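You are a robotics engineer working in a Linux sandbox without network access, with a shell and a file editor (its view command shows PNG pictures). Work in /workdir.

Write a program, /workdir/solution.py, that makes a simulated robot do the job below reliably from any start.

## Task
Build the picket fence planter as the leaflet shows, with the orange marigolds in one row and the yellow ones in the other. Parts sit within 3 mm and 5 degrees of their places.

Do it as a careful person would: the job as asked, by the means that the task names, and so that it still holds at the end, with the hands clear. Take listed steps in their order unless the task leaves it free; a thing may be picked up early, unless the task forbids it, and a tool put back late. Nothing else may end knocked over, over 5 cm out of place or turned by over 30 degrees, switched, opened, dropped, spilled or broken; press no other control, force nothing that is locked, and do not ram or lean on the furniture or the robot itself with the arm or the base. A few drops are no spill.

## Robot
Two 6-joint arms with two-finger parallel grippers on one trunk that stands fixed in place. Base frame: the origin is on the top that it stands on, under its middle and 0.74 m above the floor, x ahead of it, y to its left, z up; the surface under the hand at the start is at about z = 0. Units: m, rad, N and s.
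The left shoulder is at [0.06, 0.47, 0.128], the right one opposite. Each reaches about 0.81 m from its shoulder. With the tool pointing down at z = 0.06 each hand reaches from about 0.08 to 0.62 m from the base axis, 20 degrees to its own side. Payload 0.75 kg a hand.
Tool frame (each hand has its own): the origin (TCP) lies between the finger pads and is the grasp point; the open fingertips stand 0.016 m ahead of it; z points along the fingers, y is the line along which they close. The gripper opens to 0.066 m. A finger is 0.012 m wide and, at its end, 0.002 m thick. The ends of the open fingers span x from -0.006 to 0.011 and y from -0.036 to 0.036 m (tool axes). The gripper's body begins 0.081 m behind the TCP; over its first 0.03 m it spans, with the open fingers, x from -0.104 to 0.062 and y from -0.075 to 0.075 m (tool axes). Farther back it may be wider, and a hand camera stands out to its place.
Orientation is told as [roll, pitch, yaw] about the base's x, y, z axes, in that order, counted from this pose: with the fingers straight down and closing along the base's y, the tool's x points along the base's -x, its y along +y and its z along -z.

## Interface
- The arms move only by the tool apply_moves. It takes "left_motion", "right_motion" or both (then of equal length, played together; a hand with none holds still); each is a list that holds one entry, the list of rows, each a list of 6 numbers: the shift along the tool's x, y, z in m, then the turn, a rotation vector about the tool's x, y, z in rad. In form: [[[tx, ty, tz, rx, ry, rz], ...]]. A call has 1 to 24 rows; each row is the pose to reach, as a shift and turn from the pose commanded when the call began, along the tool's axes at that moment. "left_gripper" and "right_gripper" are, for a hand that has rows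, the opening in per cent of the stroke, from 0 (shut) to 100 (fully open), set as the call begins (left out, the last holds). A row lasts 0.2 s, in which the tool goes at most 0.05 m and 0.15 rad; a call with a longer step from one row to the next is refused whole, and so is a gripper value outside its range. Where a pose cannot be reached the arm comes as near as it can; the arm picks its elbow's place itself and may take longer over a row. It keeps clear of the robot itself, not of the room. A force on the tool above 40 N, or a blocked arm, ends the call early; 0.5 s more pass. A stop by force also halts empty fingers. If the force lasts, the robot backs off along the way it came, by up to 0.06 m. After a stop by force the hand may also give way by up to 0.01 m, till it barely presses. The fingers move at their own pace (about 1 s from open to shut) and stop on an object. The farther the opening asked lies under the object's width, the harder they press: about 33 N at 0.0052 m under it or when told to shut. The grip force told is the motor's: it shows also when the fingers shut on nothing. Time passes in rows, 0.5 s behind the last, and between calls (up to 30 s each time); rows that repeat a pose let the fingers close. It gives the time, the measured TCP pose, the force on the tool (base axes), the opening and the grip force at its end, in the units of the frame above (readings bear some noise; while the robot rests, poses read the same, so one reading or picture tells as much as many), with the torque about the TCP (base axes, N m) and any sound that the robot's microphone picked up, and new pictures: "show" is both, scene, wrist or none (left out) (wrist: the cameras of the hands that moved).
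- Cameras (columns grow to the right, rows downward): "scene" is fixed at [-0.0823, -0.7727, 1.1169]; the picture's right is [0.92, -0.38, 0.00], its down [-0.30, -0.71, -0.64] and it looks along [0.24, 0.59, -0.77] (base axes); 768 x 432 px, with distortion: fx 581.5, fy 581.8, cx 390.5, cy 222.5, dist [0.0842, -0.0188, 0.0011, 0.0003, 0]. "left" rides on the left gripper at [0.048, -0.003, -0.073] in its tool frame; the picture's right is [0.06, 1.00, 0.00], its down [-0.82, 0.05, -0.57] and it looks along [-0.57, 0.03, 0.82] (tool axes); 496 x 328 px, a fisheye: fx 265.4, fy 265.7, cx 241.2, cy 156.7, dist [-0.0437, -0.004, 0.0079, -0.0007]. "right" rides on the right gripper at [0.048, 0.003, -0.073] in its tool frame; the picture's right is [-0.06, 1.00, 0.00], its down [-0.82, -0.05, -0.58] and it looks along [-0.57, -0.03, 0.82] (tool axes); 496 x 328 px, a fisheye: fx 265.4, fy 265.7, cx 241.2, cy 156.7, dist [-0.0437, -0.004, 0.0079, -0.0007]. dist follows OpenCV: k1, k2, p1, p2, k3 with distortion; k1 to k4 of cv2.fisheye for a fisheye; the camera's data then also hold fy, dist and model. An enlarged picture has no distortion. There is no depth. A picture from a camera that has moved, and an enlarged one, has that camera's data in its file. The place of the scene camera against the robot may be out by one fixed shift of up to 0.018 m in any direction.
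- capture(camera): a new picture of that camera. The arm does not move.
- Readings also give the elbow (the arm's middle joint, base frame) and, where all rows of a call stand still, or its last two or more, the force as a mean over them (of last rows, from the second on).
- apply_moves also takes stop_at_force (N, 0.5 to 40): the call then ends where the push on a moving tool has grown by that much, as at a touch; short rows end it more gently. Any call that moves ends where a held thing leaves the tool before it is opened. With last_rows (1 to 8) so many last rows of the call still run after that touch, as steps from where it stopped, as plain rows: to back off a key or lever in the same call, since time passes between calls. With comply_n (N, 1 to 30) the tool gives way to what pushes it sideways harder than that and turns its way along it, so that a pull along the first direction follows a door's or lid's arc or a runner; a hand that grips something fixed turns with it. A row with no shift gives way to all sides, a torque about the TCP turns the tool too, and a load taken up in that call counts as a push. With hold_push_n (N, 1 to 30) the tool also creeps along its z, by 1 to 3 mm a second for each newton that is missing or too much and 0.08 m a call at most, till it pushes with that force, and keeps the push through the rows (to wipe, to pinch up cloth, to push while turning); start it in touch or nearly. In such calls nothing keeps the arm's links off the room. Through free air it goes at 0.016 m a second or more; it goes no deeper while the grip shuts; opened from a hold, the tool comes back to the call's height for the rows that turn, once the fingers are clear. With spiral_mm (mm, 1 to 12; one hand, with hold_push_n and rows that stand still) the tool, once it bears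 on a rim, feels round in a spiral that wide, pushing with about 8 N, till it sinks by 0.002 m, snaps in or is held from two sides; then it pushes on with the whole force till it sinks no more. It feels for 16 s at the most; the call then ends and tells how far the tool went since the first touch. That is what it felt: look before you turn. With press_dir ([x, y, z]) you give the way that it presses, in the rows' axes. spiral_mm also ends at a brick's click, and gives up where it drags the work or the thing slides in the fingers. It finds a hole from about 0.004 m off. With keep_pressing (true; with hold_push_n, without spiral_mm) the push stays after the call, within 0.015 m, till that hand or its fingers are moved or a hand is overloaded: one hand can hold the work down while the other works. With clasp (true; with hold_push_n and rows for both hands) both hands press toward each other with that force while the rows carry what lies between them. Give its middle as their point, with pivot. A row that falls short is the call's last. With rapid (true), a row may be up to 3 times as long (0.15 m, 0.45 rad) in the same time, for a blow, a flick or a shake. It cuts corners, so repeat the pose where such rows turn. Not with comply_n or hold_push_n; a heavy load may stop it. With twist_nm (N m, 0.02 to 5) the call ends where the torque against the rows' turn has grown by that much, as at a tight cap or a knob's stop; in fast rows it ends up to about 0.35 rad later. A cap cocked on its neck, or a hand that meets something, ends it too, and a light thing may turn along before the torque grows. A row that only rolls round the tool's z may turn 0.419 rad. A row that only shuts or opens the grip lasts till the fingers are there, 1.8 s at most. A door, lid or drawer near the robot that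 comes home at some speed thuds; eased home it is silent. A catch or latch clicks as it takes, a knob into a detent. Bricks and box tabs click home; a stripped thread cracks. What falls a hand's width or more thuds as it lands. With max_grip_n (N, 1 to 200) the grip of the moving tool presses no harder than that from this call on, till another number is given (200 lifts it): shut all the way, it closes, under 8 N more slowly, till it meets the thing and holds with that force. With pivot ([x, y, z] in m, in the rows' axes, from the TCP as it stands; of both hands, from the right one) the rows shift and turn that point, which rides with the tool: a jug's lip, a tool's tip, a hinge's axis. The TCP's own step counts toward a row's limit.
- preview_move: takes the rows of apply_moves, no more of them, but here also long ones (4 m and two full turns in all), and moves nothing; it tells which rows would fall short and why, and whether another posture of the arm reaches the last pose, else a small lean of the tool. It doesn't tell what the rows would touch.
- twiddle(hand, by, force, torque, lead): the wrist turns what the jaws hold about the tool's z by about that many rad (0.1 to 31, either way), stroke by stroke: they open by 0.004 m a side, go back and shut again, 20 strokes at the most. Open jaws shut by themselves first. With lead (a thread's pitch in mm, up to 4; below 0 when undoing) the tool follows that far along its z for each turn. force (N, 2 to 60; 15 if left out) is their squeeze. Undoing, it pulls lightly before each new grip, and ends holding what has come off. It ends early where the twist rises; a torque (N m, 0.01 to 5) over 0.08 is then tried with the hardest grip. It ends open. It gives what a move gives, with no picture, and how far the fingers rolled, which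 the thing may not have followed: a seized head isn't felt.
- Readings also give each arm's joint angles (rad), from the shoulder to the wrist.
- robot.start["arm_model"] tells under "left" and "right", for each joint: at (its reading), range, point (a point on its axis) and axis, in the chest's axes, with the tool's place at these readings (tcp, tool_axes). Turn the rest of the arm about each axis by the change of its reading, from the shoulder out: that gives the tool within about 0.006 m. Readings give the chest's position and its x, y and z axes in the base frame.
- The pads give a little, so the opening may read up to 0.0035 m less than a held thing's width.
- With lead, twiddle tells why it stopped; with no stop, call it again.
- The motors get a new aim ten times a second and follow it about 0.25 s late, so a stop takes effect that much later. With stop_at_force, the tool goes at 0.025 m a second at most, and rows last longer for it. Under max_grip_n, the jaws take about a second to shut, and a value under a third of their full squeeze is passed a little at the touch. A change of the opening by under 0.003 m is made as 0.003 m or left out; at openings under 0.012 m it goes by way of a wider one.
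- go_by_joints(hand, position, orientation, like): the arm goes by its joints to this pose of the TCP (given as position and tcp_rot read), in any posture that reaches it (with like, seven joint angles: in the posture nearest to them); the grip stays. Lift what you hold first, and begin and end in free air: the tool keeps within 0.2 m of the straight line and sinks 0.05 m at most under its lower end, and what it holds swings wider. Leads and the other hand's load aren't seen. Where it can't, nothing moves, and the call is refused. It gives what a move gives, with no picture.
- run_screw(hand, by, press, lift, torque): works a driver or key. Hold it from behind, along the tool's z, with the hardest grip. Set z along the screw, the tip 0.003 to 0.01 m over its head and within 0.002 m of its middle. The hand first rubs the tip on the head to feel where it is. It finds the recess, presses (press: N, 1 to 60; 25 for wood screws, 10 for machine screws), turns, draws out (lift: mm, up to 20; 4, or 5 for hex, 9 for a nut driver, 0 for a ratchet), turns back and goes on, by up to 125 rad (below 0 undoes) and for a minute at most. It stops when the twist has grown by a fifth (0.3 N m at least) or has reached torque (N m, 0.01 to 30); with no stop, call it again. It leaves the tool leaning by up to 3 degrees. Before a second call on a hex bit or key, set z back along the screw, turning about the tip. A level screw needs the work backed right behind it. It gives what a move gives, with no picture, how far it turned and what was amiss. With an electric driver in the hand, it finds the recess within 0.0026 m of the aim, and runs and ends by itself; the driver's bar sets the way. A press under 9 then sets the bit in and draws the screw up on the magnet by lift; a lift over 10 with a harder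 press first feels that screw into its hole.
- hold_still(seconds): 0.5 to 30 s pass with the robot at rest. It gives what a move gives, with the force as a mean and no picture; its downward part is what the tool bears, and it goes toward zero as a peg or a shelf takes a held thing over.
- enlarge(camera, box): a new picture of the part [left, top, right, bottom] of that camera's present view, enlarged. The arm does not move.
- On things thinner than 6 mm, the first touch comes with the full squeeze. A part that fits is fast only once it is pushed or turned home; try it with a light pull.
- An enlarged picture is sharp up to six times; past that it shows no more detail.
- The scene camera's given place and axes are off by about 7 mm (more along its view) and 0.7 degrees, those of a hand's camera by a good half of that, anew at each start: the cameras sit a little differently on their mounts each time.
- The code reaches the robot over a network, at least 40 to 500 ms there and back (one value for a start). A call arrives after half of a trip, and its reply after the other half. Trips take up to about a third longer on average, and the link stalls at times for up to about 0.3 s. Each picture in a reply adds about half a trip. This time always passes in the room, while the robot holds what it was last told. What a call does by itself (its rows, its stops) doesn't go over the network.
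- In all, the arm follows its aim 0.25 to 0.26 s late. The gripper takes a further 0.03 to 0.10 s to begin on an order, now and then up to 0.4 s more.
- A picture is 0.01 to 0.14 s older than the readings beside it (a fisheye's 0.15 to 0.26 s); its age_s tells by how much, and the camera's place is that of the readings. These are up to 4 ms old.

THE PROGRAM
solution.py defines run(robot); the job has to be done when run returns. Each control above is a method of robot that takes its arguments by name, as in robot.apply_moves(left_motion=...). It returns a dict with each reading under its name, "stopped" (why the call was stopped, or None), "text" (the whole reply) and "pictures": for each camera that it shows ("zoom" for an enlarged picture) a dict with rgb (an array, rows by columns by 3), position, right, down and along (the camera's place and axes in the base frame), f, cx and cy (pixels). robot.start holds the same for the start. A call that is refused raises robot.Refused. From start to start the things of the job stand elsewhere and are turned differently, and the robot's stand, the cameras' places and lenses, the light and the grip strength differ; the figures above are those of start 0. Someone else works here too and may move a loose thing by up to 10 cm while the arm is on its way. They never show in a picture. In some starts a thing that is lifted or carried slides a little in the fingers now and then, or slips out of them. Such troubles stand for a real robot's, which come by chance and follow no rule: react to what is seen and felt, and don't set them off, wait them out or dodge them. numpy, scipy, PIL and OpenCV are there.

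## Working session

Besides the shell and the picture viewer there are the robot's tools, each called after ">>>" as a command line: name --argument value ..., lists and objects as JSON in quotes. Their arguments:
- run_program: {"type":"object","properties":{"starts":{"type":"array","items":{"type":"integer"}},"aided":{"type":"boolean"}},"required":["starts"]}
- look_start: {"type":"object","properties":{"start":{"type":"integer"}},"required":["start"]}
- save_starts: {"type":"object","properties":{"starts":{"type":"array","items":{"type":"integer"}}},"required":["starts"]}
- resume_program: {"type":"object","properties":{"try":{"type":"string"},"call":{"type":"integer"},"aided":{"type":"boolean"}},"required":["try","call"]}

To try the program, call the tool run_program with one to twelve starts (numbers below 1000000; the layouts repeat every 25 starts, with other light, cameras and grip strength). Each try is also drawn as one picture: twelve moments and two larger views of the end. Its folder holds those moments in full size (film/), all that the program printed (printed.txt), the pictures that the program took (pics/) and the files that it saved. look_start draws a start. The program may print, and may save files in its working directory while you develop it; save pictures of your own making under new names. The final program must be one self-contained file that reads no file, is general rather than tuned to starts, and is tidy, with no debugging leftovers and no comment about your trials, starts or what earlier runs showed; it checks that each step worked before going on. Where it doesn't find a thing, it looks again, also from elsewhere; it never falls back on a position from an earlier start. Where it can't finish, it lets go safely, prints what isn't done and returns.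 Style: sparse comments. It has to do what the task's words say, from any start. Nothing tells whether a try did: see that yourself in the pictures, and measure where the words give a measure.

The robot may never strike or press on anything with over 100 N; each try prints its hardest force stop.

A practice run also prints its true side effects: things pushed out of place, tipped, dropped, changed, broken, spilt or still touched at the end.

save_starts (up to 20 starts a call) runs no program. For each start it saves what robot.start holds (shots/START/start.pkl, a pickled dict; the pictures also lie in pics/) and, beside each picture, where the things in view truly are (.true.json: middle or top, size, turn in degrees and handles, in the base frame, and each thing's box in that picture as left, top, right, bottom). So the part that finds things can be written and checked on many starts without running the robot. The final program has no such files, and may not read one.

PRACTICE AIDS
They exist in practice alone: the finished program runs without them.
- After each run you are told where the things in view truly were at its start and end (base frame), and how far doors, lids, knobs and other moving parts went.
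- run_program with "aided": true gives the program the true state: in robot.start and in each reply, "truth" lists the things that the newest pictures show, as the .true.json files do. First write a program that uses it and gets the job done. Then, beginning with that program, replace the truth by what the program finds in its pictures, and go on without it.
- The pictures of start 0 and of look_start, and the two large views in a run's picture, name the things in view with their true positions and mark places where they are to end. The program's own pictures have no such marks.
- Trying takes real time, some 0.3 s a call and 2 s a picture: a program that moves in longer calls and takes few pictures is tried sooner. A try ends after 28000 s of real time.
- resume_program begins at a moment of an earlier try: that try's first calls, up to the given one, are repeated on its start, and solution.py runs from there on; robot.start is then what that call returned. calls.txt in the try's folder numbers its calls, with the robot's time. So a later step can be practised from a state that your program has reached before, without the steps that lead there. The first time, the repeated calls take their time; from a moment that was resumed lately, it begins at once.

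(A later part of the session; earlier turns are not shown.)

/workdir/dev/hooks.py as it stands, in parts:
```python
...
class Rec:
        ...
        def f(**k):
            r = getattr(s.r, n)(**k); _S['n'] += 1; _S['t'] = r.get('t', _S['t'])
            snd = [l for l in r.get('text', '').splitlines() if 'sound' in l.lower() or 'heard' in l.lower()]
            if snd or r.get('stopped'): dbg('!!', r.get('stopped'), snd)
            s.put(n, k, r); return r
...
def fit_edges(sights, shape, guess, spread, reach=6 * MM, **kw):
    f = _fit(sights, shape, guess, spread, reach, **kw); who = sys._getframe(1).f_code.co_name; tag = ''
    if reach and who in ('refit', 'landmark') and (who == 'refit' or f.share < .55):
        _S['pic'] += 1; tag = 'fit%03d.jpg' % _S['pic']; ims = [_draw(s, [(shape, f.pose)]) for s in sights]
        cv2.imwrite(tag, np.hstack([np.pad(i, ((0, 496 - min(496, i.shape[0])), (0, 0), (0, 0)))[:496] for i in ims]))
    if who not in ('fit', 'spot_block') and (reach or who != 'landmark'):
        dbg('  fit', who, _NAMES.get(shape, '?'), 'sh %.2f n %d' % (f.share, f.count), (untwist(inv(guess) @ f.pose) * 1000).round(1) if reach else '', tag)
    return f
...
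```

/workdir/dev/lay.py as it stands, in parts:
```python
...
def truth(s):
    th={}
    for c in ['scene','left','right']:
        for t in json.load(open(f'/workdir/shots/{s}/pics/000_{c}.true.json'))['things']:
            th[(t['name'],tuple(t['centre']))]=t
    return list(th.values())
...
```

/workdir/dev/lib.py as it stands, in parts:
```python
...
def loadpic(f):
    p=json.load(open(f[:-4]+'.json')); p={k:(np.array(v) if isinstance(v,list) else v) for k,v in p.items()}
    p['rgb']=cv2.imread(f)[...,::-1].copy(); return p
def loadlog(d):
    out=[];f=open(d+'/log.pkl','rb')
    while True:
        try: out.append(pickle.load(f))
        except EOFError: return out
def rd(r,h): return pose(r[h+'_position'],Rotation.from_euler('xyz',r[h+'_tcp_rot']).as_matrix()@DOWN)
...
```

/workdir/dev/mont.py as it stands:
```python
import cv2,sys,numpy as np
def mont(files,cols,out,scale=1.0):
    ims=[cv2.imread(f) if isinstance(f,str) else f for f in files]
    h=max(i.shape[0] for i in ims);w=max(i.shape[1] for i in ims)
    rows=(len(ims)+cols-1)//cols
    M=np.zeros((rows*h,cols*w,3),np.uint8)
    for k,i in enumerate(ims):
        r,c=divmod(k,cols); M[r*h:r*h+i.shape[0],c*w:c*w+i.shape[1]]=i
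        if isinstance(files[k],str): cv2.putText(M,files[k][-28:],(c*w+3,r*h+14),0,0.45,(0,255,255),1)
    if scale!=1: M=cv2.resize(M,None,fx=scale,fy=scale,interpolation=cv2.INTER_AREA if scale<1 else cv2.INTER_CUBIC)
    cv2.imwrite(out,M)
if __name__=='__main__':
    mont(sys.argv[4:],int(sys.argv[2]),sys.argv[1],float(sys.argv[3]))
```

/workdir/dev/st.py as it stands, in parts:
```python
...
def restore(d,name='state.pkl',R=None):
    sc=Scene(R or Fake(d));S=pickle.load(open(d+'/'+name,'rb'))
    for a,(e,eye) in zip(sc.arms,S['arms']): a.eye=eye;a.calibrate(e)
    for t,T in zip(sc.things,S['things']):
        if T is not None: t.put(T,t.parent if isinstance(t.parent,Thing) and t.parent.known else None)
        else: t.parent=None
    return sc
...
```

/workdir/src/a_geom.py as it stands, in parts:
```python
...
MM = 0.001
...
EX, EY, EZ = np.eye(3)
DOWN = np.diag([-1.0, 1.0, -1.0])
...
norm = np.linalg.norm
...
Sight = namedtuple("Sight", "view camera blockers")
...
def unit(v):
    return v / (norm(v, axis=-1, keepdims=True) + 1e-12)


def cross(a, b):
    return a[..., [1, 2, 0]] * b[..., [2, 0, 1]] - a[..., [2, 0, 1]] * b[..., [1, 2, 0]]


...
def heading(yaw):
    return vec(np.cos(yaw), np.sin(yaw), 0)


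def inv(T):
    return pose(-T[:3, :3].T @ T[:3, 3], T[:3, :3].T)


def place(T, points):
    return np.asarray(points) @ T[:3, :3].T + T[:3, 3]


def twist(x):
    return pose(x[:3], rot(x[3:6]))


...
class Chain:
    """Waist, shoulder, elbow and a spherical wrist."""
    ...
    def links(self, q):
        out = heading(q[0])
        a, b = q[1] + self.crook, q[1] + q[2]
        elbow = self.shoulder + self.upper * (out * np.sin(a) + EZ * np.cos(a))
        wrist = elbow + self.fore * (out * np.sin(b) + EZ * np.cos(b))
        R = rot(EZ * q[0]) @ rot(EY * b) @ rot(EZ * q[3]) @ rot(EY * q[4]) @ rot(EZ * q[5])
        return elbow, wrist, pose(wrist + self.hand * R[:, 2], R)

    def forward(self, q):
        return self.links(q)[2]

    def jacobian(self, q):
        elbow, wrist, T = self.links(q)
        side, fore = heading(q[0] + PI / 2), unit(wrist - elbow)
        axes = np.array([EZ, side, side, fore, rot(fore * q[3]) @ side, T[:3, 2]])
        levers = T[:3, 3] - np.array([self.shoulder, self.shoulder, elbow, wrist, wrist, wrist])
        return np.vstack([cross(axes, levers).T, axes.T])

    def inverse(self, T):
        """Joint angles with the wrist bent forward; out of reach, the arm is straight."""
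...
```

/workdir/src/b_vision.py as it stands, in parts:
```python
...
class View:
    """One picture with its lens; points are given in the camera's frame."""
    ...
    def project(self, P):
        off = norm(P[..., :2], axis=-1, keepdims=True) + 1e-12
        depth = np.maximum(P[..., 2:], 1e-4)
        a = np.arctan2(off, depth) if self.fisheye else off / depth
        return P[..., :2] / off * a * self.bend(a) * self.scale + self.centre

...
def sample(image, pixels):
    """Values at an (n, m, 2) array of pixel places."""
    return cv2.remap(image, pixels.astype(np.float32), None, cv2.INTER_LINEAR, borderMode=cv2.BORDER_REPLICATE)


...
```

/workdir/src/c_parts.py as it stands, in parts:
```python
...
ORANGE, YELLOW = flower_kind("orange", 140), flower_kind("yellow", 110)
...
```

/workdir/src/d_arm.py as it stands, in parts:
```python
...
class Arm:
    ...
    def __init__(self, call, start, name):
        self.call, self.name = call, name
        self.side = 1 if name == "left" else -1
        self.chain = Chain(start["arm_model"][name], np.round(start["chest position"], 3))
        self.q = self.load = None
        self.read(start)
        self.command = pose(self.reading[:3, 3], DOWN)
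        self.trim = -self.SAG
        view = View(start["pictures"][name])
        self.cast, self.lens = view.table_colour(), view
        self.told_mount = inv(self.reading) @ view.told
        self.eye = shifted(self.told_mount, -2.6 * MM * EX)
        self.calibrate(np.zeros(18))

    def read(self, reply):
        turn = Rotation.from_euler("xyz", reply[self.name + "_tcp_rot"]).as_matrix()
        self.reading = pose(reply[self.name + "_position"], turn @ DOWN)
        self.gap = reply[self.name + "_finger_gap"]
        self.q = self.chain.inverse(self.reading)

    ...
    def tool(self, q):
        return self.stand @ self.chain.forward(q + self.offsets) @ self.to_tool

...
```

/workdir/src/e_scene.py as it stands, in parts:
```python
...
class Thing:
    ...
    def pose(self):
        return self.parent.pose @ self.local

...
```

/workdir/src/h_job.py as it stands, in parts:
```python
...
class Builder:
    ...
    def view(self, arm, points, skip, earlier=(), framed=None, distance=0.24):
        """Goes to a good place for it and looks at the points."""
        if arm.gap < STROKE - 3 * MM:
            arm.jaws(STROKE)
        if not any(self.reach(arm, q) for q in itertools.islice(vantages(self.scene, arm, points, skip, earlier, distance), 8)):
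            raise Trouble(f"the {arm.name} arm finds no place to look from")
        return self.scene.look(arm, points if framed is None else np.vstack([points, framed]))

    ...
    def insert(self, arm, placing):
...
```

```bash
cd /workdir && cat dev/hooks.py dev/lib.py dev/st.py dev/lay.py; ls runs/012_start2 | head -80
```

```text
# ================================================================ development hooks
import pickle, time, traceback, sys
np.set_printoptions(precision=2, suppress=True, linewidth=200)
_LOG = open('dbg.txt', 'w'); _S = dict(t=0, n=0, pic=0, b=None)
def dbg(*a):
    print('%4.0f c%d' % (_S['t'], _S['n']), *a, file=_LOG, flush=True)
class Rec:
    def __init__(s, robot):
        s.r = robot; s.start = robot.start; s.Refused = robot.Refused; s.f = open('log.pkl', 'wb'); s.put('start', {}, robot.start)
    def put(s, n, k, r):
        r = dict(r); r.pop('text', None); r['pictures'] = {c: {a: b for a, b in p.items() if a != 'rgb'} for c, p in r.get('pictures', {}).items()}
        pickle.dump((n, k, r), s.f); s.f.flush()
    def __getattr__(s, n):
        def f(**k):
            r = getattr(s.r, n)(**k); _S['n'] += 1; _S['t'] = r.get('t', _S['t'])
            snd = [l for l in r.get('text', '').splitlines() if 'sound' in l.lower() or 'heard' in l.lower()]
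            if snd or r.get('stopped'): dbg('!!', r.get('stopped'), snd)
            s.put(n, k, r); return r
        return f
def _draw(s, items):
    im = np.ascontiguousarray(s.view.smooth[..., ::-1].astype(np.uint8))
    for k, (sh, T) in enumerate(items):
        for p in edge_frames(s, sh, T)[0]:
            cv2.circle(im, tuple(int(round(c)) for c in p * 16), 8, [(0, 0, 255), (0, 255, 255)][k % 2], -1, cv2.LINE_AA, 4)
    return im
_NAMES = {k.shape: k.name for k in globals().values() if isinstance(k, Kind)}
_fit = fit_edges
def fit_edges(sights, shape, guess, spread, reach=6 * MM, **kw):
    f = _fit(sights, shape, guess, spread, reach, **kw); who = sys._getframe(1).f_code.co_name; tag = ''
    if reach and who in ('refit', 'landmark') and (who == 'refit' or f.share < .55):
        _S['pic'] += 1; tag = 'fit%03d.jpg' % _S['pic']; ims = [_draw(s, [(shape, f.pose)]) for s in sights]
        cv2.imwrite(tag, np.hstack([np.pad(i, ((0, 496 - min(496, i.shape[0])), (0, 0), (0, 0)))[:496] for i in ims]))
    if who not in ('fit', 'spot_block') and (reach or who != 'landmark'):
        dbg('  fit', who, _NAMES.get(shape, '?'), 'sh %.2f n %d' % (f.share, f.count), (untwist(inv(guess) @ f.pose) * 1000).round(1) if reach else '', tag)
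    return f
def _spy(cls, name, before=None, after=None):
    old = getattr(cls, name)
    def new(*a, **k):
        if before: dbg(name, before(*a, **k))
        t = time.process_time(); r = old(*a, **k)
        if after: dbg(name, '->', after(r, *a), 'cpu %.1f' % (time.process_time() - t))
        return r
    new.__name__ = name; setattr(cls, name, new)
def _g(g): return 'tip%s z%s x%s w%.0f' % ((place(g.pose, FINGERTIP * EZ) * 1000).round(), g.pose[:3, 2].round(2), g.pose[:3, 0].round(1), g.width * 1000)
_spy(Planner, 'pick', after=lambda r, *a: r and '%s %s cost %.2f %s at %s' % (r.arm.name, r.part.kind.name, r.cost, _g(r.grip), (r.part.pose[:3, 3] * 1000).round()))
_spy(Builder, 'insert', before=lambda s, a, p: '%s cost %.2f stop %.0f at %s' % (a.name, p.cost, p.stop * 1000, (p.local[:3, 3] * 1000).round()), after=lambda r, *a: r)
_spy(Builder, 'hand_over', before=lambda s, a, m: '%s cost %.2f %s' % (a.name, m.cost, _g(m.grip)))
_spy(Builder, 'check', after=lambda r, *a: r * 1000 if isinstance(r, np.ndarray) else r)
_spy(Arm, 'jaws', after=lambda r, a, *x: '%s gap %.1f' % (a.name, a.gap * 1000))
_spy(Survey, 'find', after=lambda r, s, t, *x: '%s %s %s' % (t.kind.name, np.array(r), (t.pose[:2, 3] * 1000).round() if t.known else None))
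_spy(Survey, 'find_flowers', after=lambda r, *a: np.array(r))
_steer = Arm.steer
def steer(a, T, *x, **k):
    _steer(a, T, *x, **k); P = place(a.load.local, [(0, 0, 0)]) if a.load else [FINGERTIP * EZ]
    dbg('     steer', sys._getframe(1).f_code.co_name, 'z %.1f' % (place(T, P)[0, 2] * 1000), (a.miss(T, P)[0] * 1000).round(1), (a.trim * 1000).round())
Arm.steer = steer
_tr = Trouble.__init__
def _ti(s, *a): dbg('TROUBLE', *a); _tr(s, *a)
Trouble.__init__ = _ti
def dump(sc, name):
    pickle.dump(dict(arms=[(a.errors, a.eye) for a in sc.arms], things=[t.pose if t.known else None for t in sc.things]), open(name, 'wb'))
_cal = Builder.calibrate
def _c(s):
    _S['b'] = s; _cal(s); dump(s.scene, 'state.pkl')
    for a in s.scene.arms: dbg(a.name, (a.errors * 1000).round(1))
    if MODE == 'survey': raise KeyboardInterrupt
Builder.calibrate = _c
_run = run
def run(robot):
    try: _run(Rec(robot))
    except KeyboardInterrupt: pass
    except Exception: dbg(traceback.format_exc()); print(traceback.format_exc()[-600:])
    if _S['b']: dump(_S['b'].scene, 'end.pkl')
    dbg('cpu', time.process_time())
import os; os.environ["OPENBLAS_NUM_THREADS"]="1"
import sys,json,pickle,glob,os,time
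sys.path.insert(0,'/workdir/dev')
for _f in sorted(glob.glob('/workdir/src/*.py')): exec(compile(open(_f).read(),_f,'exec'))
from mont import mont
np.set_printoptions(precision=4,suppress=True,linewidth=200)
def loadpic(f):
    p=json.load(open(f[:-4]+'.json')); p={k:(np.array(v) if isinstance(v,list) else v) for k,v in p.items()}
    p['rgb']=cv2.imread(f)[...,::-1].copy(); return p
def loadlog(d):
    out=[];f=open(d+'/log.pkl','rb')
    while True:
        try: out.append(pickle.load(f))
        except EOFError: return out
def rd(r,h): return pose(r[h+'_position'],Rotation.from_euler('xyz',r[h+'_tcp_rot']).as_matrix()@DOWN)
def draw(s,items,S=1,im=None,r=12):
    if im is None: im=cv2.resize(s.view.smooth[...,::-1].astype(np.uint8),None,fx=S,fy=S,interpolation=cv2.INTER_CUBIC)
    for k,(sh,T) in enumerate(items):
        for p in edge_frames(s,sh,T)[0]:
            cv2.circle(im,tuple(int(round(c)) for c in ((p+.5)*S-.5)*16),r,[(0,0,255),(0,255,255),(255,0,255),(255,255,0)][k%4],-1,cv2.LINE_AA,4)
    return im
from lib import *
from lay import truth
from sv1 import Fake
def restore(d,name='state.pkl',R=None):
    sc=Scene(R or Fake(d));S=pickle.load(open(d+'/'+name,'rb'))
    for a,(e,eye) in zip(sc.arms,S['arms']): a.eye=eye;a.calibrate(e)
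    for t,T in zip(sc.things,S['things']):
        if T is not None: t.put(T,t.parent if isinstance(t.parent,Thing) and t.parent.known else None)
        else: t.parent=None
    return sc
def check(sc,T):
    o=[];P=[];Q=[]
    for t in sc.things:
        key={'base':'planter base','long panel':'long fence panel','short panel':'short fence panel','carton':'stock carton'}.get(t.kind.name,t.kind.name)
        c=(t.kind.hull.low+t.kind.hull.high)/2
        C=[u for u in T if u['name']==key or ('mari' in key and 'mari' in u['name'] and abs(u['size'][2]-2*c[2])<.01)]
        if not t.known: print(key,'NONE',end='; ');continue
        if C: p=place(t.pose,c);P.append(p);Q.append(min((u['centre'] for u in C),key=lambda u:norm(p-u)));o.append(key[:2])
    P,Q=np.array(P),np.array(Q)
    f=least_squares(lambda x:(place(flat(*x),P)-Q).ravel(),np.zeros(3),loss='soft_l1',f_scale=.001)
    return ' '.join('%s%.0f'%(k,e*1000) for k,e in zip(o,norm(f.fun.reshape(-1,3),axis=1)))
if __name__=='__main__':
    for d in sorted(glob.glob('/workdir/runs/%s_start*'%sys.argv[1])):
        s=int(d.split('start')[1]);print(s,end=' ')
        if os.path.exists(d+'/state.pkl'): print(check(restore(d),truth(s%25)))
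        else: print('no state')
import json,sys,glob,pickle,cv2,numpy as np
sys.path.insert(0,'dev')
from mont import mont
def truth(s):
    th={}
    for c in ['scene','left','right']:
        for t in json.load(open(f'/workdir/shots/{s}/pics/000_{c}.true.json'))['things']:
            th[(t['name'],tuple(t['centre']))]=t
    return list(th.values())
if __name__=='__main__':
  ims=[]
  S=300
  def px(p): return (int((0.6-p[1])*S),int((0.85-p[0])*S))
  for s in range(25):
    im=np.full((280,360,3),60,np.uint8)
    n=0;odd=[]
    T=truth(s)
    for t in sorted(T,key=lambda t:'mari' in t['name']):
        c=np.array(t['centre'][:2]);a=np.radians(t['yaw']);u=np.array([np.cos(a),np.sin(a)]);v=np.array([-u[1],u[0]])
        if 'mari' in t['name']:
            n+=1
            L=t['size'][2];col=(0,120,255) if L>0.12 else (0,255,255)
            cv2.circle(im,px(c),int(0.012*S),col,-1)
            if abs(t['tilt']-82.5)>1: cv2.circle(im,px(c),9,(0,0,255),1); odd.append((t['tilt'],t['centre'][2]))
        else:
            col={'planter base':(80,160,220),'stem block':(0,200,0),'leaflet':(255,200,200)}.get(t['name'],(255,255,255) if 'fence' in t['name'] else (60,100,150))
            P=[px(c+u*i*t['size'][0]/2+v*j*t['size'][1]/2) for i,j in((1,1),(1,-1),(-1,-1),(-1,1))]
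            cv2.polylines(im,[np.array(P)],True,col,1)
            if t['tilt']>0 or (t['foot_top_z'][0]>0.001 and 'fence' not in t['name']): odd.append((t['name'],t['tilt'],t['foot_top_z']))
    for p in ((0.06,0.47),(0.06,-0.47),(0,0)): cv2.circle(im,px(p),12,(0,0,0),-1)
    cv2.putText(im,str(s),(5,20),0,0.6,(255,255,255),1); cv2.rectangle(im,(0,0),(359,279),(0,0,0))
    ims.append(im); print(s,len(T),n,odd,[(t['centre'][:2],t['yaw']) for t in T if t['name'] in('leaflet','planter base')])
  mont(ims,5,'pics/m.png')
  print({(t['name'],tuple(t['size'])) for s in range(25) for t in truth(s)})
calls.txt
dbg.txt
end.pkl
film
film.png
fit001.jpg
fit002.jpg
fit003.jpg
fit004.jpg
fit005.jpg
fit006.jpg
fit007.jpg
fit008.jpg
fit009.jpg
fit010.jpg
fit011.jpg
fit012.jpg
fit013.jpg
fit014.jpg
fit015.jpg
fit016.jpg
fit017.jpg
fit018.jpg
fit019.jpg
fit020.jpg
fit021.jpg
fit022.jpg
fit023.jpg
fit024.jpg
fit025.jpg
fit026.jpg
fit027.jpg
fit028.jpg
fit029.jpg
fit030.jpg
fit031.jpg
fit032.jpg
fit033.jpg
fit034.jpg
fit035.jpg
fit036.jpg
log.pkl
pics
printed.txt
solution.py
state.pkl
```

View /workdir/runs/012_start2/film.png

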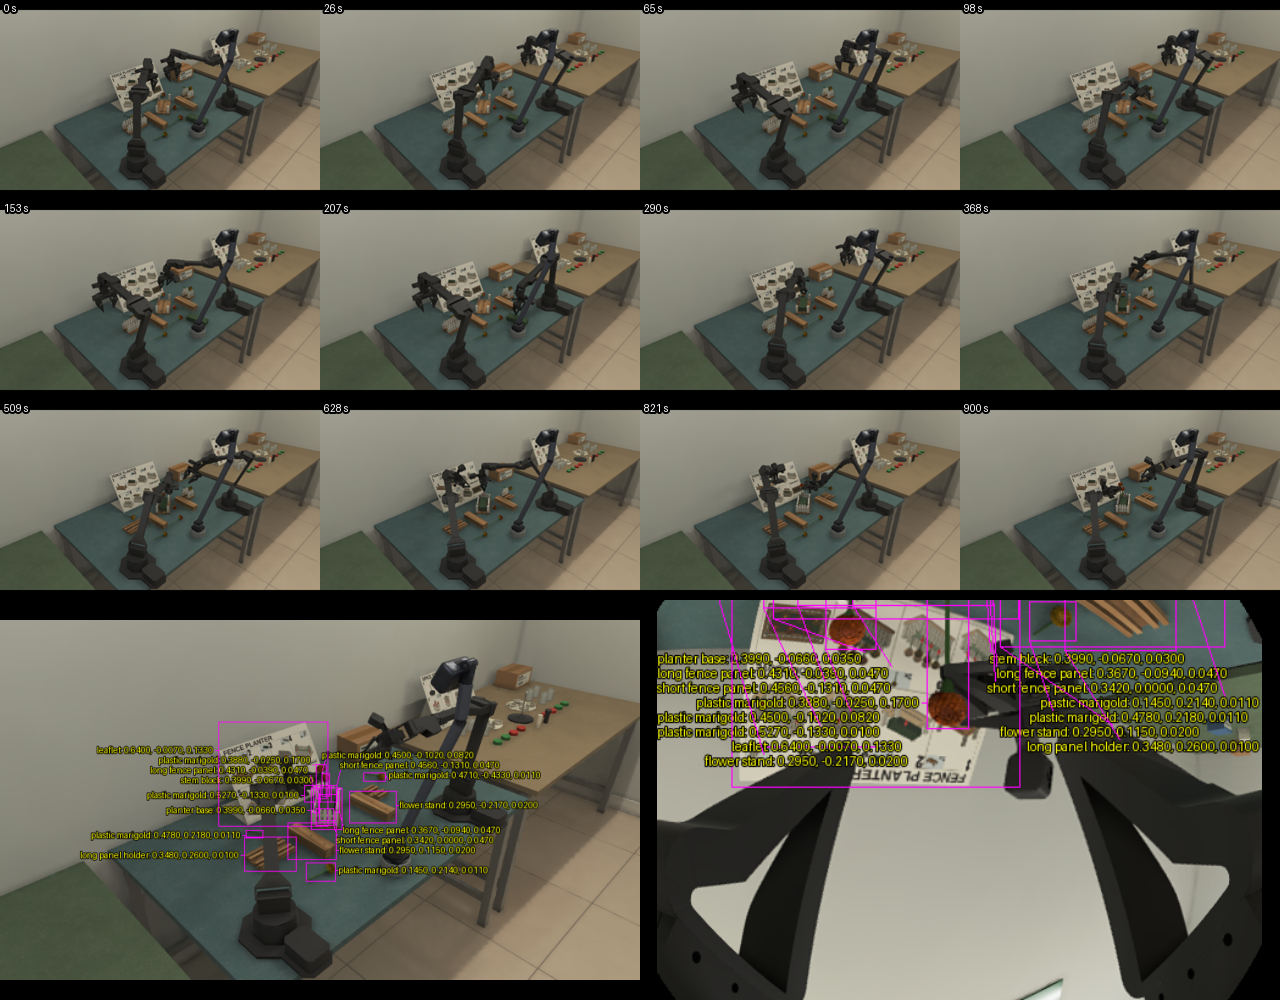

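```bash
cd /workdir && cat dev/mont.py && python -c "
import sys;sys.path.insert(0,'dev')
import cv2,numpy as np
ims=[cv2.imread('runs/012_start2/fit%03d.jpg'%i) for i in (30,33,34)]
W=max(i.shape[1] for i in ims)
cv2.imwrite('pics/m.png',np.vstack([np.pad(i,((0,0),(0,W-i.shape[1]),(0,0))) for i in ims]))
"; ls runs/012_start2/pics | tail -30
```

```text
import cv2,sys,numpy as np
def mont(files,cols,out,scale=1.0):
    ims=[cv2.imread(f) if isinstance(f,str) else f for f in files]
    h=max(i.shape[0] for i in ims);w=max(i.shape[1] for i in ims)
    rows=(len(ims)+cols-1)//cols
    M=np.zeros((rows*h,cols*w,3),np.uint8)
    for k,i in enumerate(ims):
        r,c=divmod(k,cols); M[r*h:r*h+i.shape[0],c*w:c*w+i.shape[1]]=i
        if isinstance(files[k],str): cv2.putText(M,files[k][-28:],(c*w+3,r*h+14),0,0.45,(0,255,255),1)
    if scale!=1: M=cv2.resize(M,None,fx=scale,fy=scale,interpolation=cv2.INTER_AREA if scale<1 else cv2.INTER_CUBIC)
    cv2.imwrite(out,M)
if __name__=='__main__':
    mont(sys.argv[4:],int(sys.argv[2]),sys.argv[1],float(sys.argv[3]))
446_zoom.json
446_zoom.png
477_zoom.json
477_zoom.png
480_zoom.json
480_zoom.png
484_zoom.json
484_zoom.png
486_zoom.json
486_zoom.png
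488_zoom.json
488_zoom.png
509_zoom.json
509_zoom.png
511_zoom.json
511_zoom.png
517_zoom.json
517_zoom.png
541_zoom.json
541_zoom.png
543_zoom.json
543_zoom.png
545_zoom.json
545_zoom.png
547_zoom.json
547_zoom.png
549_zoom.json
549_zoom.png
573_zoom.json
573_zoom.png
```

View /workdir/pics/m.png

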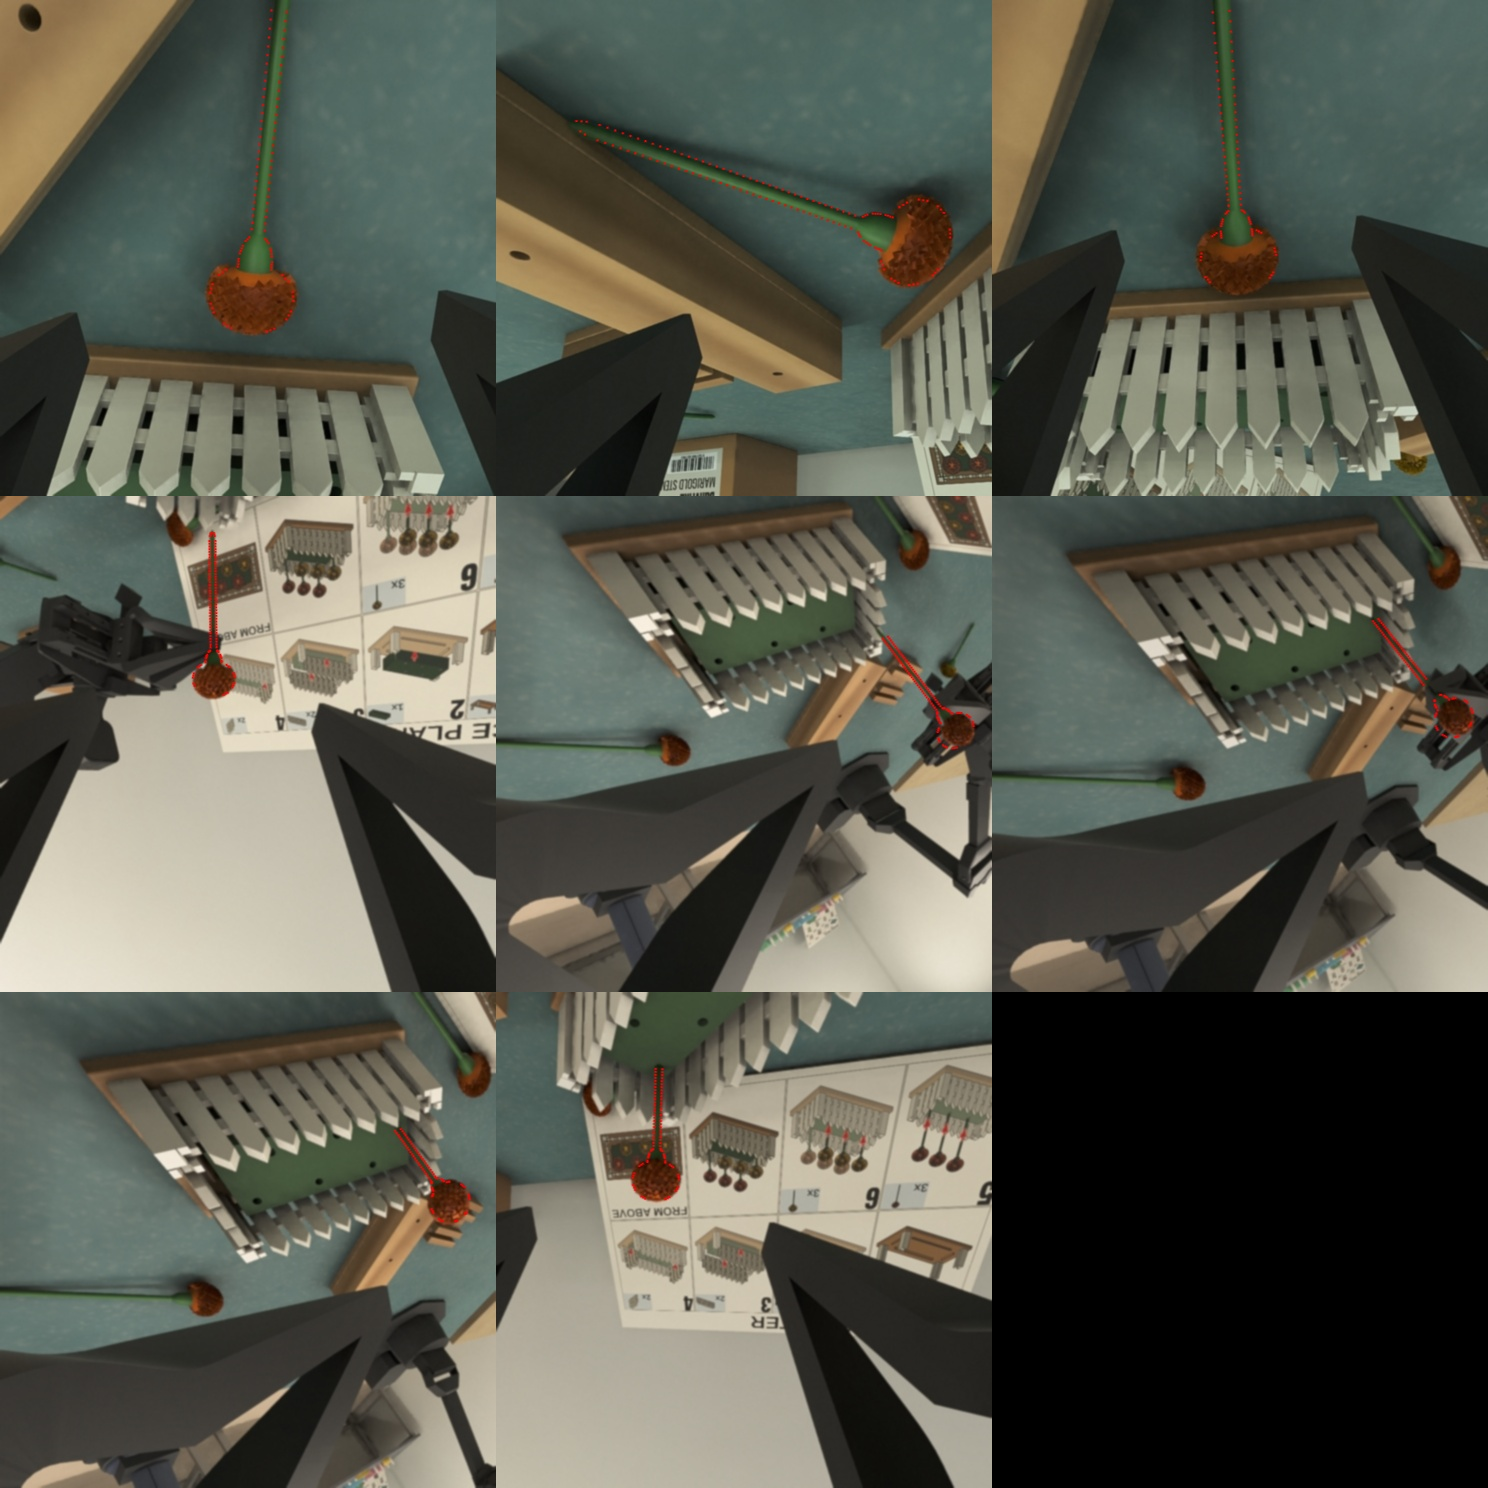

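```bash
cd /workdir && cat dev/sv1.py | head -20; cat > dev/prof.py <<'E'
from st import *
d='/workdir/runs/012_start2'
sc=restore(d,'end.pkl')
def sight_of(sc,f):
    p=loadpic(f);v=View(p)
    best=None
    for a in sc.arms:
        q=a.chain.inverse(v.told@inv(a.told_mount))
        e=norm(a.chain.forward(q)@a.told_mount-v.told)
        if a.name==ARM: return Sight(v,a.tool(q)@a.eye,[])
out=[]
for ARM,ids,tip,nm in (('right',(484,486,488),(.213,-.191,.001),0),('left',(545,547,549),(.181,.081,.002),1)):
    S=[sight_of(sc,f'{d}/pics/{i}_zoom.png') for i in ids]
    s0=restore(d)
    fl=min(s0.flowers,key=lambda f:norm(f.pose[:3,3]-tip))
    fit=fit_edges(S,ORANGE.shape,fl.pose,(4*MM,.05),10*MM)
    T=fit.pose;print(fit.share,T[:3,3],T[:3,2])
    for s in S:
        z=np.arange(-6,146,.1)*MM;r=np.arange(-19,19,.1)*MM
        ax=T[:3,3]+z[:,None]*T[:3,2]
        side=unit(cross(T[:3,2],T[:3,3]-s.camera[:3,3]))
        P=ax[None]+r[:,None,None]*side
        im=sample(s.view.smooth,s.view.project(place(inv(s.camera),P)))[...,::-1]
        im=np.clip(im*1.5,0,255).astype(np.uint8).copy()
        print('view angle',np.degrees(np.arcsin(unit(s.camera[:3,3]-place(T,.125*EZ))@T[:3,2])))
        for k in range(0,141,10): cv2.line(im,(60+k*10,0),(60+k*10,25),(255,255,255),1);cv2.putText(im,str(k),(63+k*10,20),0,.4,(255,255,255))
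        for k in range(-15,16,5):
            for x in range(960,1500,50): cv2.circle(im,(x,190+k*10),1,(255,255,255),-1)
        for x in range(60,1000,50):
            for k in (-2,2): cv2.circle(im,(x,190+k*10),1,(255,255,255),-1)
        out.append(im)
cv2.imwrite('/workdir/pics/m.png',np.vstack([out[i] for i in (0,1,3,4)]))
E
python dev/prof.py; python -c "
import sys;sys.path.insert(0,'dev')
from lay import truth
print({(t['name'],tuple(t['size'])) for t in truth(2)})"
```

```text
from lib import *
from lay import truth
class Fake:
    def __init__(s,d):
        s.log=loadlog(d);s.start=s.log[0][2]
        for h in('left','right'): s.start['pictures'][h]=loadpic(f'{d}/pics/000_{h}.png')
def load(s):
    d=f'/workdir/runs/009_start{s}';R=Fake(d);sc=Scene(R);Z=sorted(glob.glob(d+'/pics/*_zoom.png'));k=0;looks=[]
    F={h:sorted(glob.glob(f'{d}/pics/*_{h}.png'))[1:] for h in('left','right')}
    for n,a,r in R.log[1:]:
        if 't' in r:
            for A in sc.arms: A.read(r)
        if n=='enlarge':
            A=sc.arms[a['camera']=='right']
            if k in(1,3):
                f=fit_edges([Sight(View(loadpic(Z[k])),A.eye,())],Fingertips(A.gap),pose(),(.004,.004),.012);A.eye=inv(f.pose)@A.eye;A.calibrate(A.errors)
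                print('fing',round(f.share,2),end=' ')
            k+=1
        elif a.get('show'):
            A=sc.arms['right_motion' in a];A.picture=lambda p:View(loadpic(F[A.name].pop(0)),A.cast);looks.append(sc.look(A))
0.6891032982186286 [ 0.2133 -0.1911  0.0004] [0.7612 0.6343 0.135 ]
view angle -16.254898751080294
view angle -18.643888142487945
view angle -35.88686817580962
0.7562372894084329 [0.181  0.0811 0.0017] [ 0.0365 -0.9921  0.1202]
view angle -1.2708927796328418
view angle -20.003086007345882
view angle -36.86899341850724
{('planter base', (0.2, 0.11, 0.07)), ('short panel holder', (0.067, 0.088, 0.02)), ('stem block', (0.15, 0.056, 0.036)), ('plastic marigold', (0.036, 0.036, 0.11)), ('short fence panel', (0.077, 0.007, 0.07)), ('plastic marigold', (0.036, 0.036, 0.14)), ('flower stand', (0.2, 0.05, 0.04)), ('long panel holder', (0.157, 0.088, 0.02)), ('long fence panel', (0.167, 0.007, 0.07))}
```

View /workdir/pics/m.png

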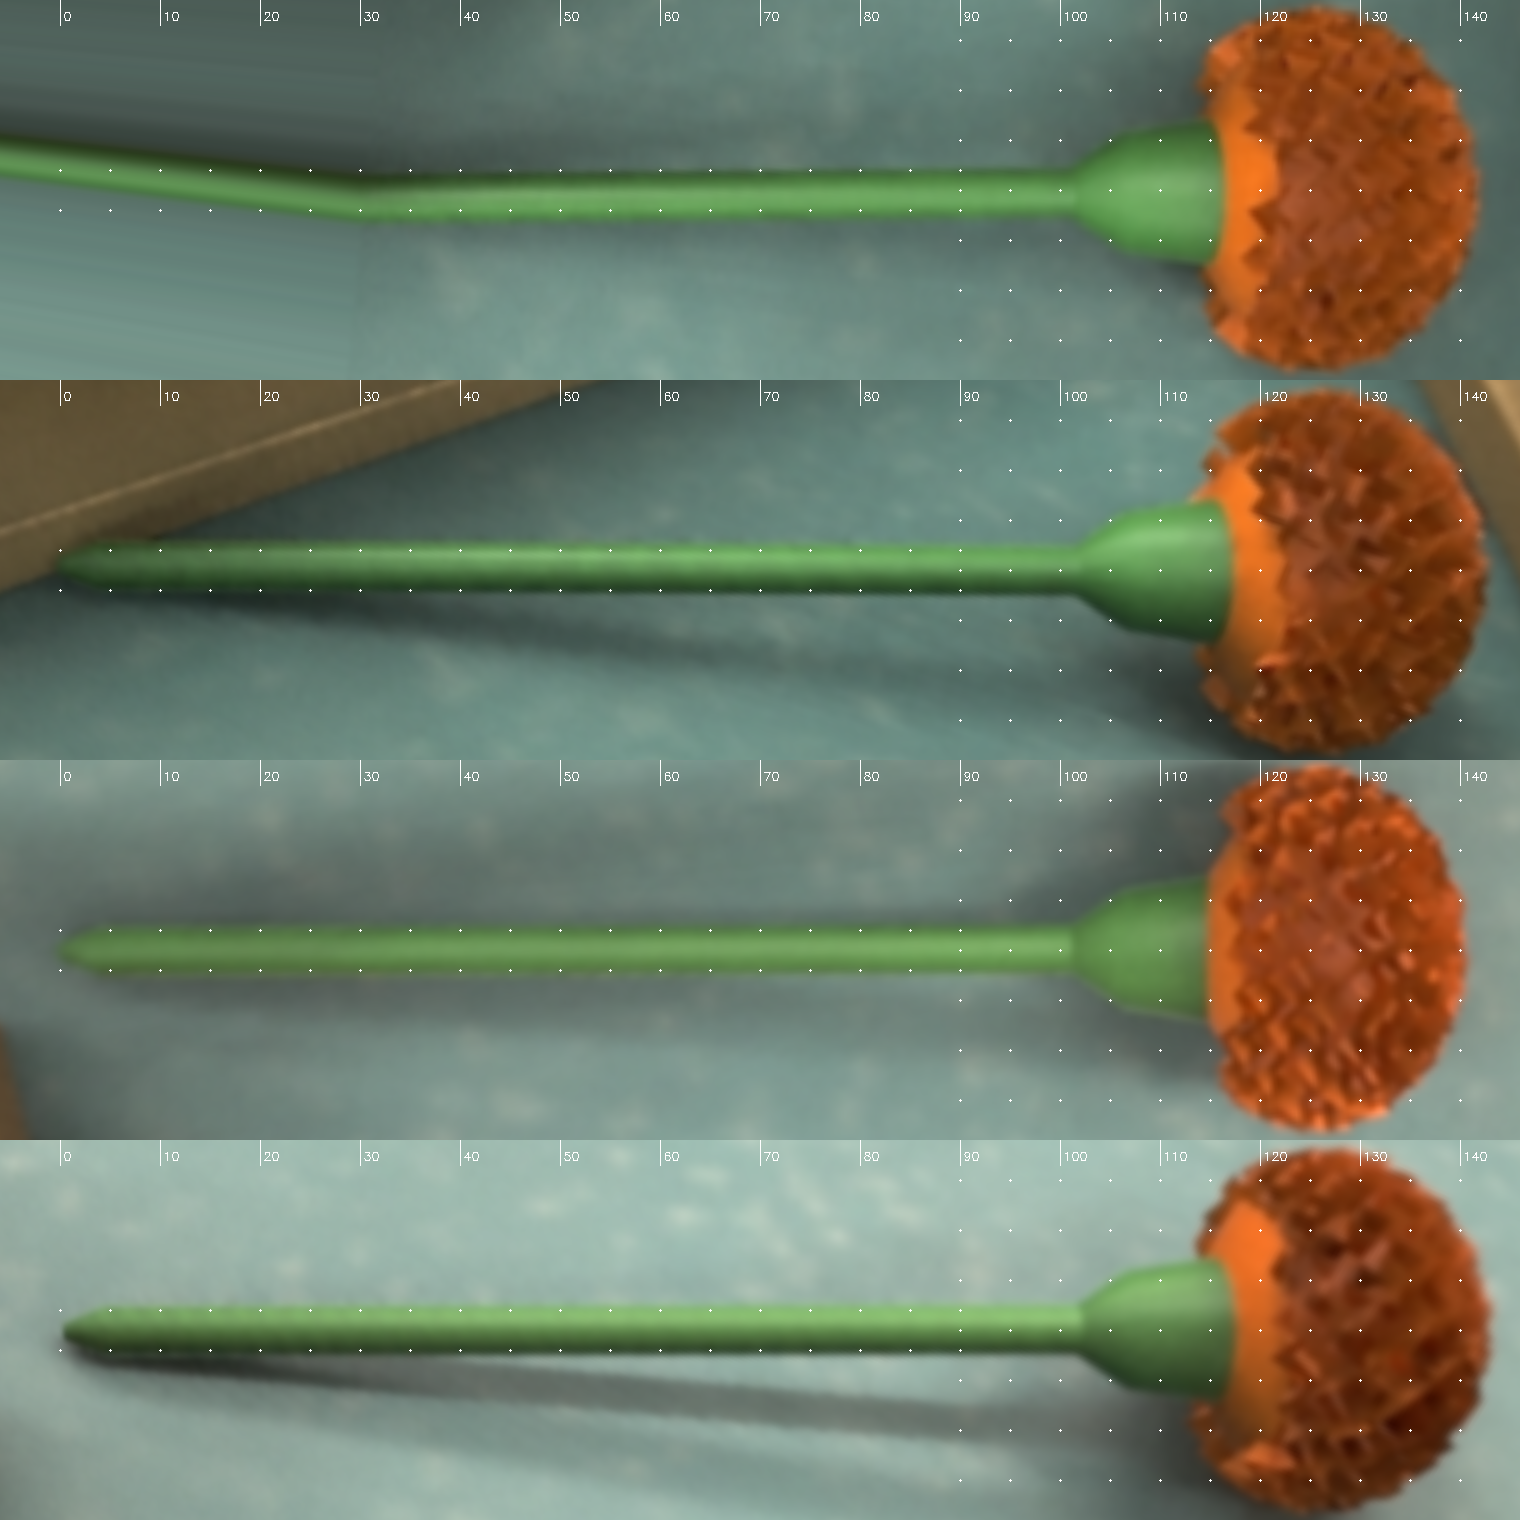

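```bash
cd /workdir && cat > dev/ctl.py <<'E'
from lib import *
def series(d):
    L=loadlog(d);st=L[0][2];out={}
    for h in('left','right'):
        ch=Chain(st['arm_model'][h],np.round(st['chest position'],3));cmd=pose(rd(st,h)[:3,3],DOWN);R=[];q0=ch.inverse(rd(st,h));t0=0
        for n,a,r in L[1:]:
            if h+'_position' not in r: continue
            rows=a.get(h+'_motion',[[]])[0];C=[ch.inverse(cmd@twist(np.array(x))) for x in rows]
            c0=ch.inverse(cmd)
            if rows: cmd=cmd@twist(np.array(rows[-1]))
            q=ch.inverse(rd(r,h))
            R.append(dict(n=n,t0=t0,t=r['t'],C=C,c0=c0,c=ch.inverse(cmd),q0=q0,q=q,gap=r[h+'_finger_gap'],F=r[h+'_wrist_force']));q0=q;t0=r['t']
        out[h]=ch,R
    return out
def grav(ch,q):
    e,w,T=ch.links(q);J=ch.jacobian(q);o=heading(q[0])
    return (e-ch.shoulder)@o,(w-e)@o,T[:3,2]@o,T,J
if __name__=='__main__':
    import matplotlib;matplotlib.use('Agg');import matplotlib.pyplot as plt
    S=series(sys.argv[1]);fig,ax=plt.subplots(4,3,figsize=(15,13))
    for i,h in enumerate(S):
        ch,R=S[h];R=[r for r in R if r['C']]
        for j in range(6):
            a=ax[2*i+j//3,j%3];x=np.array([(r['q']-r['q0'])[j] if len(r['C'])<3 else (r['C'][-1]-r['C'][-3])[j] for r in R])*1e3;y=np.array([(r['c']-r['q'])[j] for r in R])*1e3
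            g=[grav(ch,r['q']) for r in R]
            c=[(u[0]*1.5+u[1]+.1*u[2]) if j==1 else (u[1]+.1*u[2]) if j==2 else cross(u[3][:3,2],EZ)@u[4][3:,j] for u,r in zip(g,R)]
            s=a.scatter(np.clip(x,-25,25),np.clip(y,-50,50),c=c,s=8,cmap='jet');a.set_title(h+str(j));a.grid();plt.colorbar(s)
    plt.tight_layout();plt.savefig('/workdir/pics/m.png',dpi=85)
E
python dev/ctl.py runs/012_start2
```

```text
Traceback (most recent call last):
  File "/workdir/dev/ctl.py", line 19, in <module>
    import matplotlib;matplotlib.use('Agg');import matplotlib.pyplot as plt
    ^^^^^^^^^^^^^^^^^
ModuleNotFoundError: No module named 'matplotlib'
```

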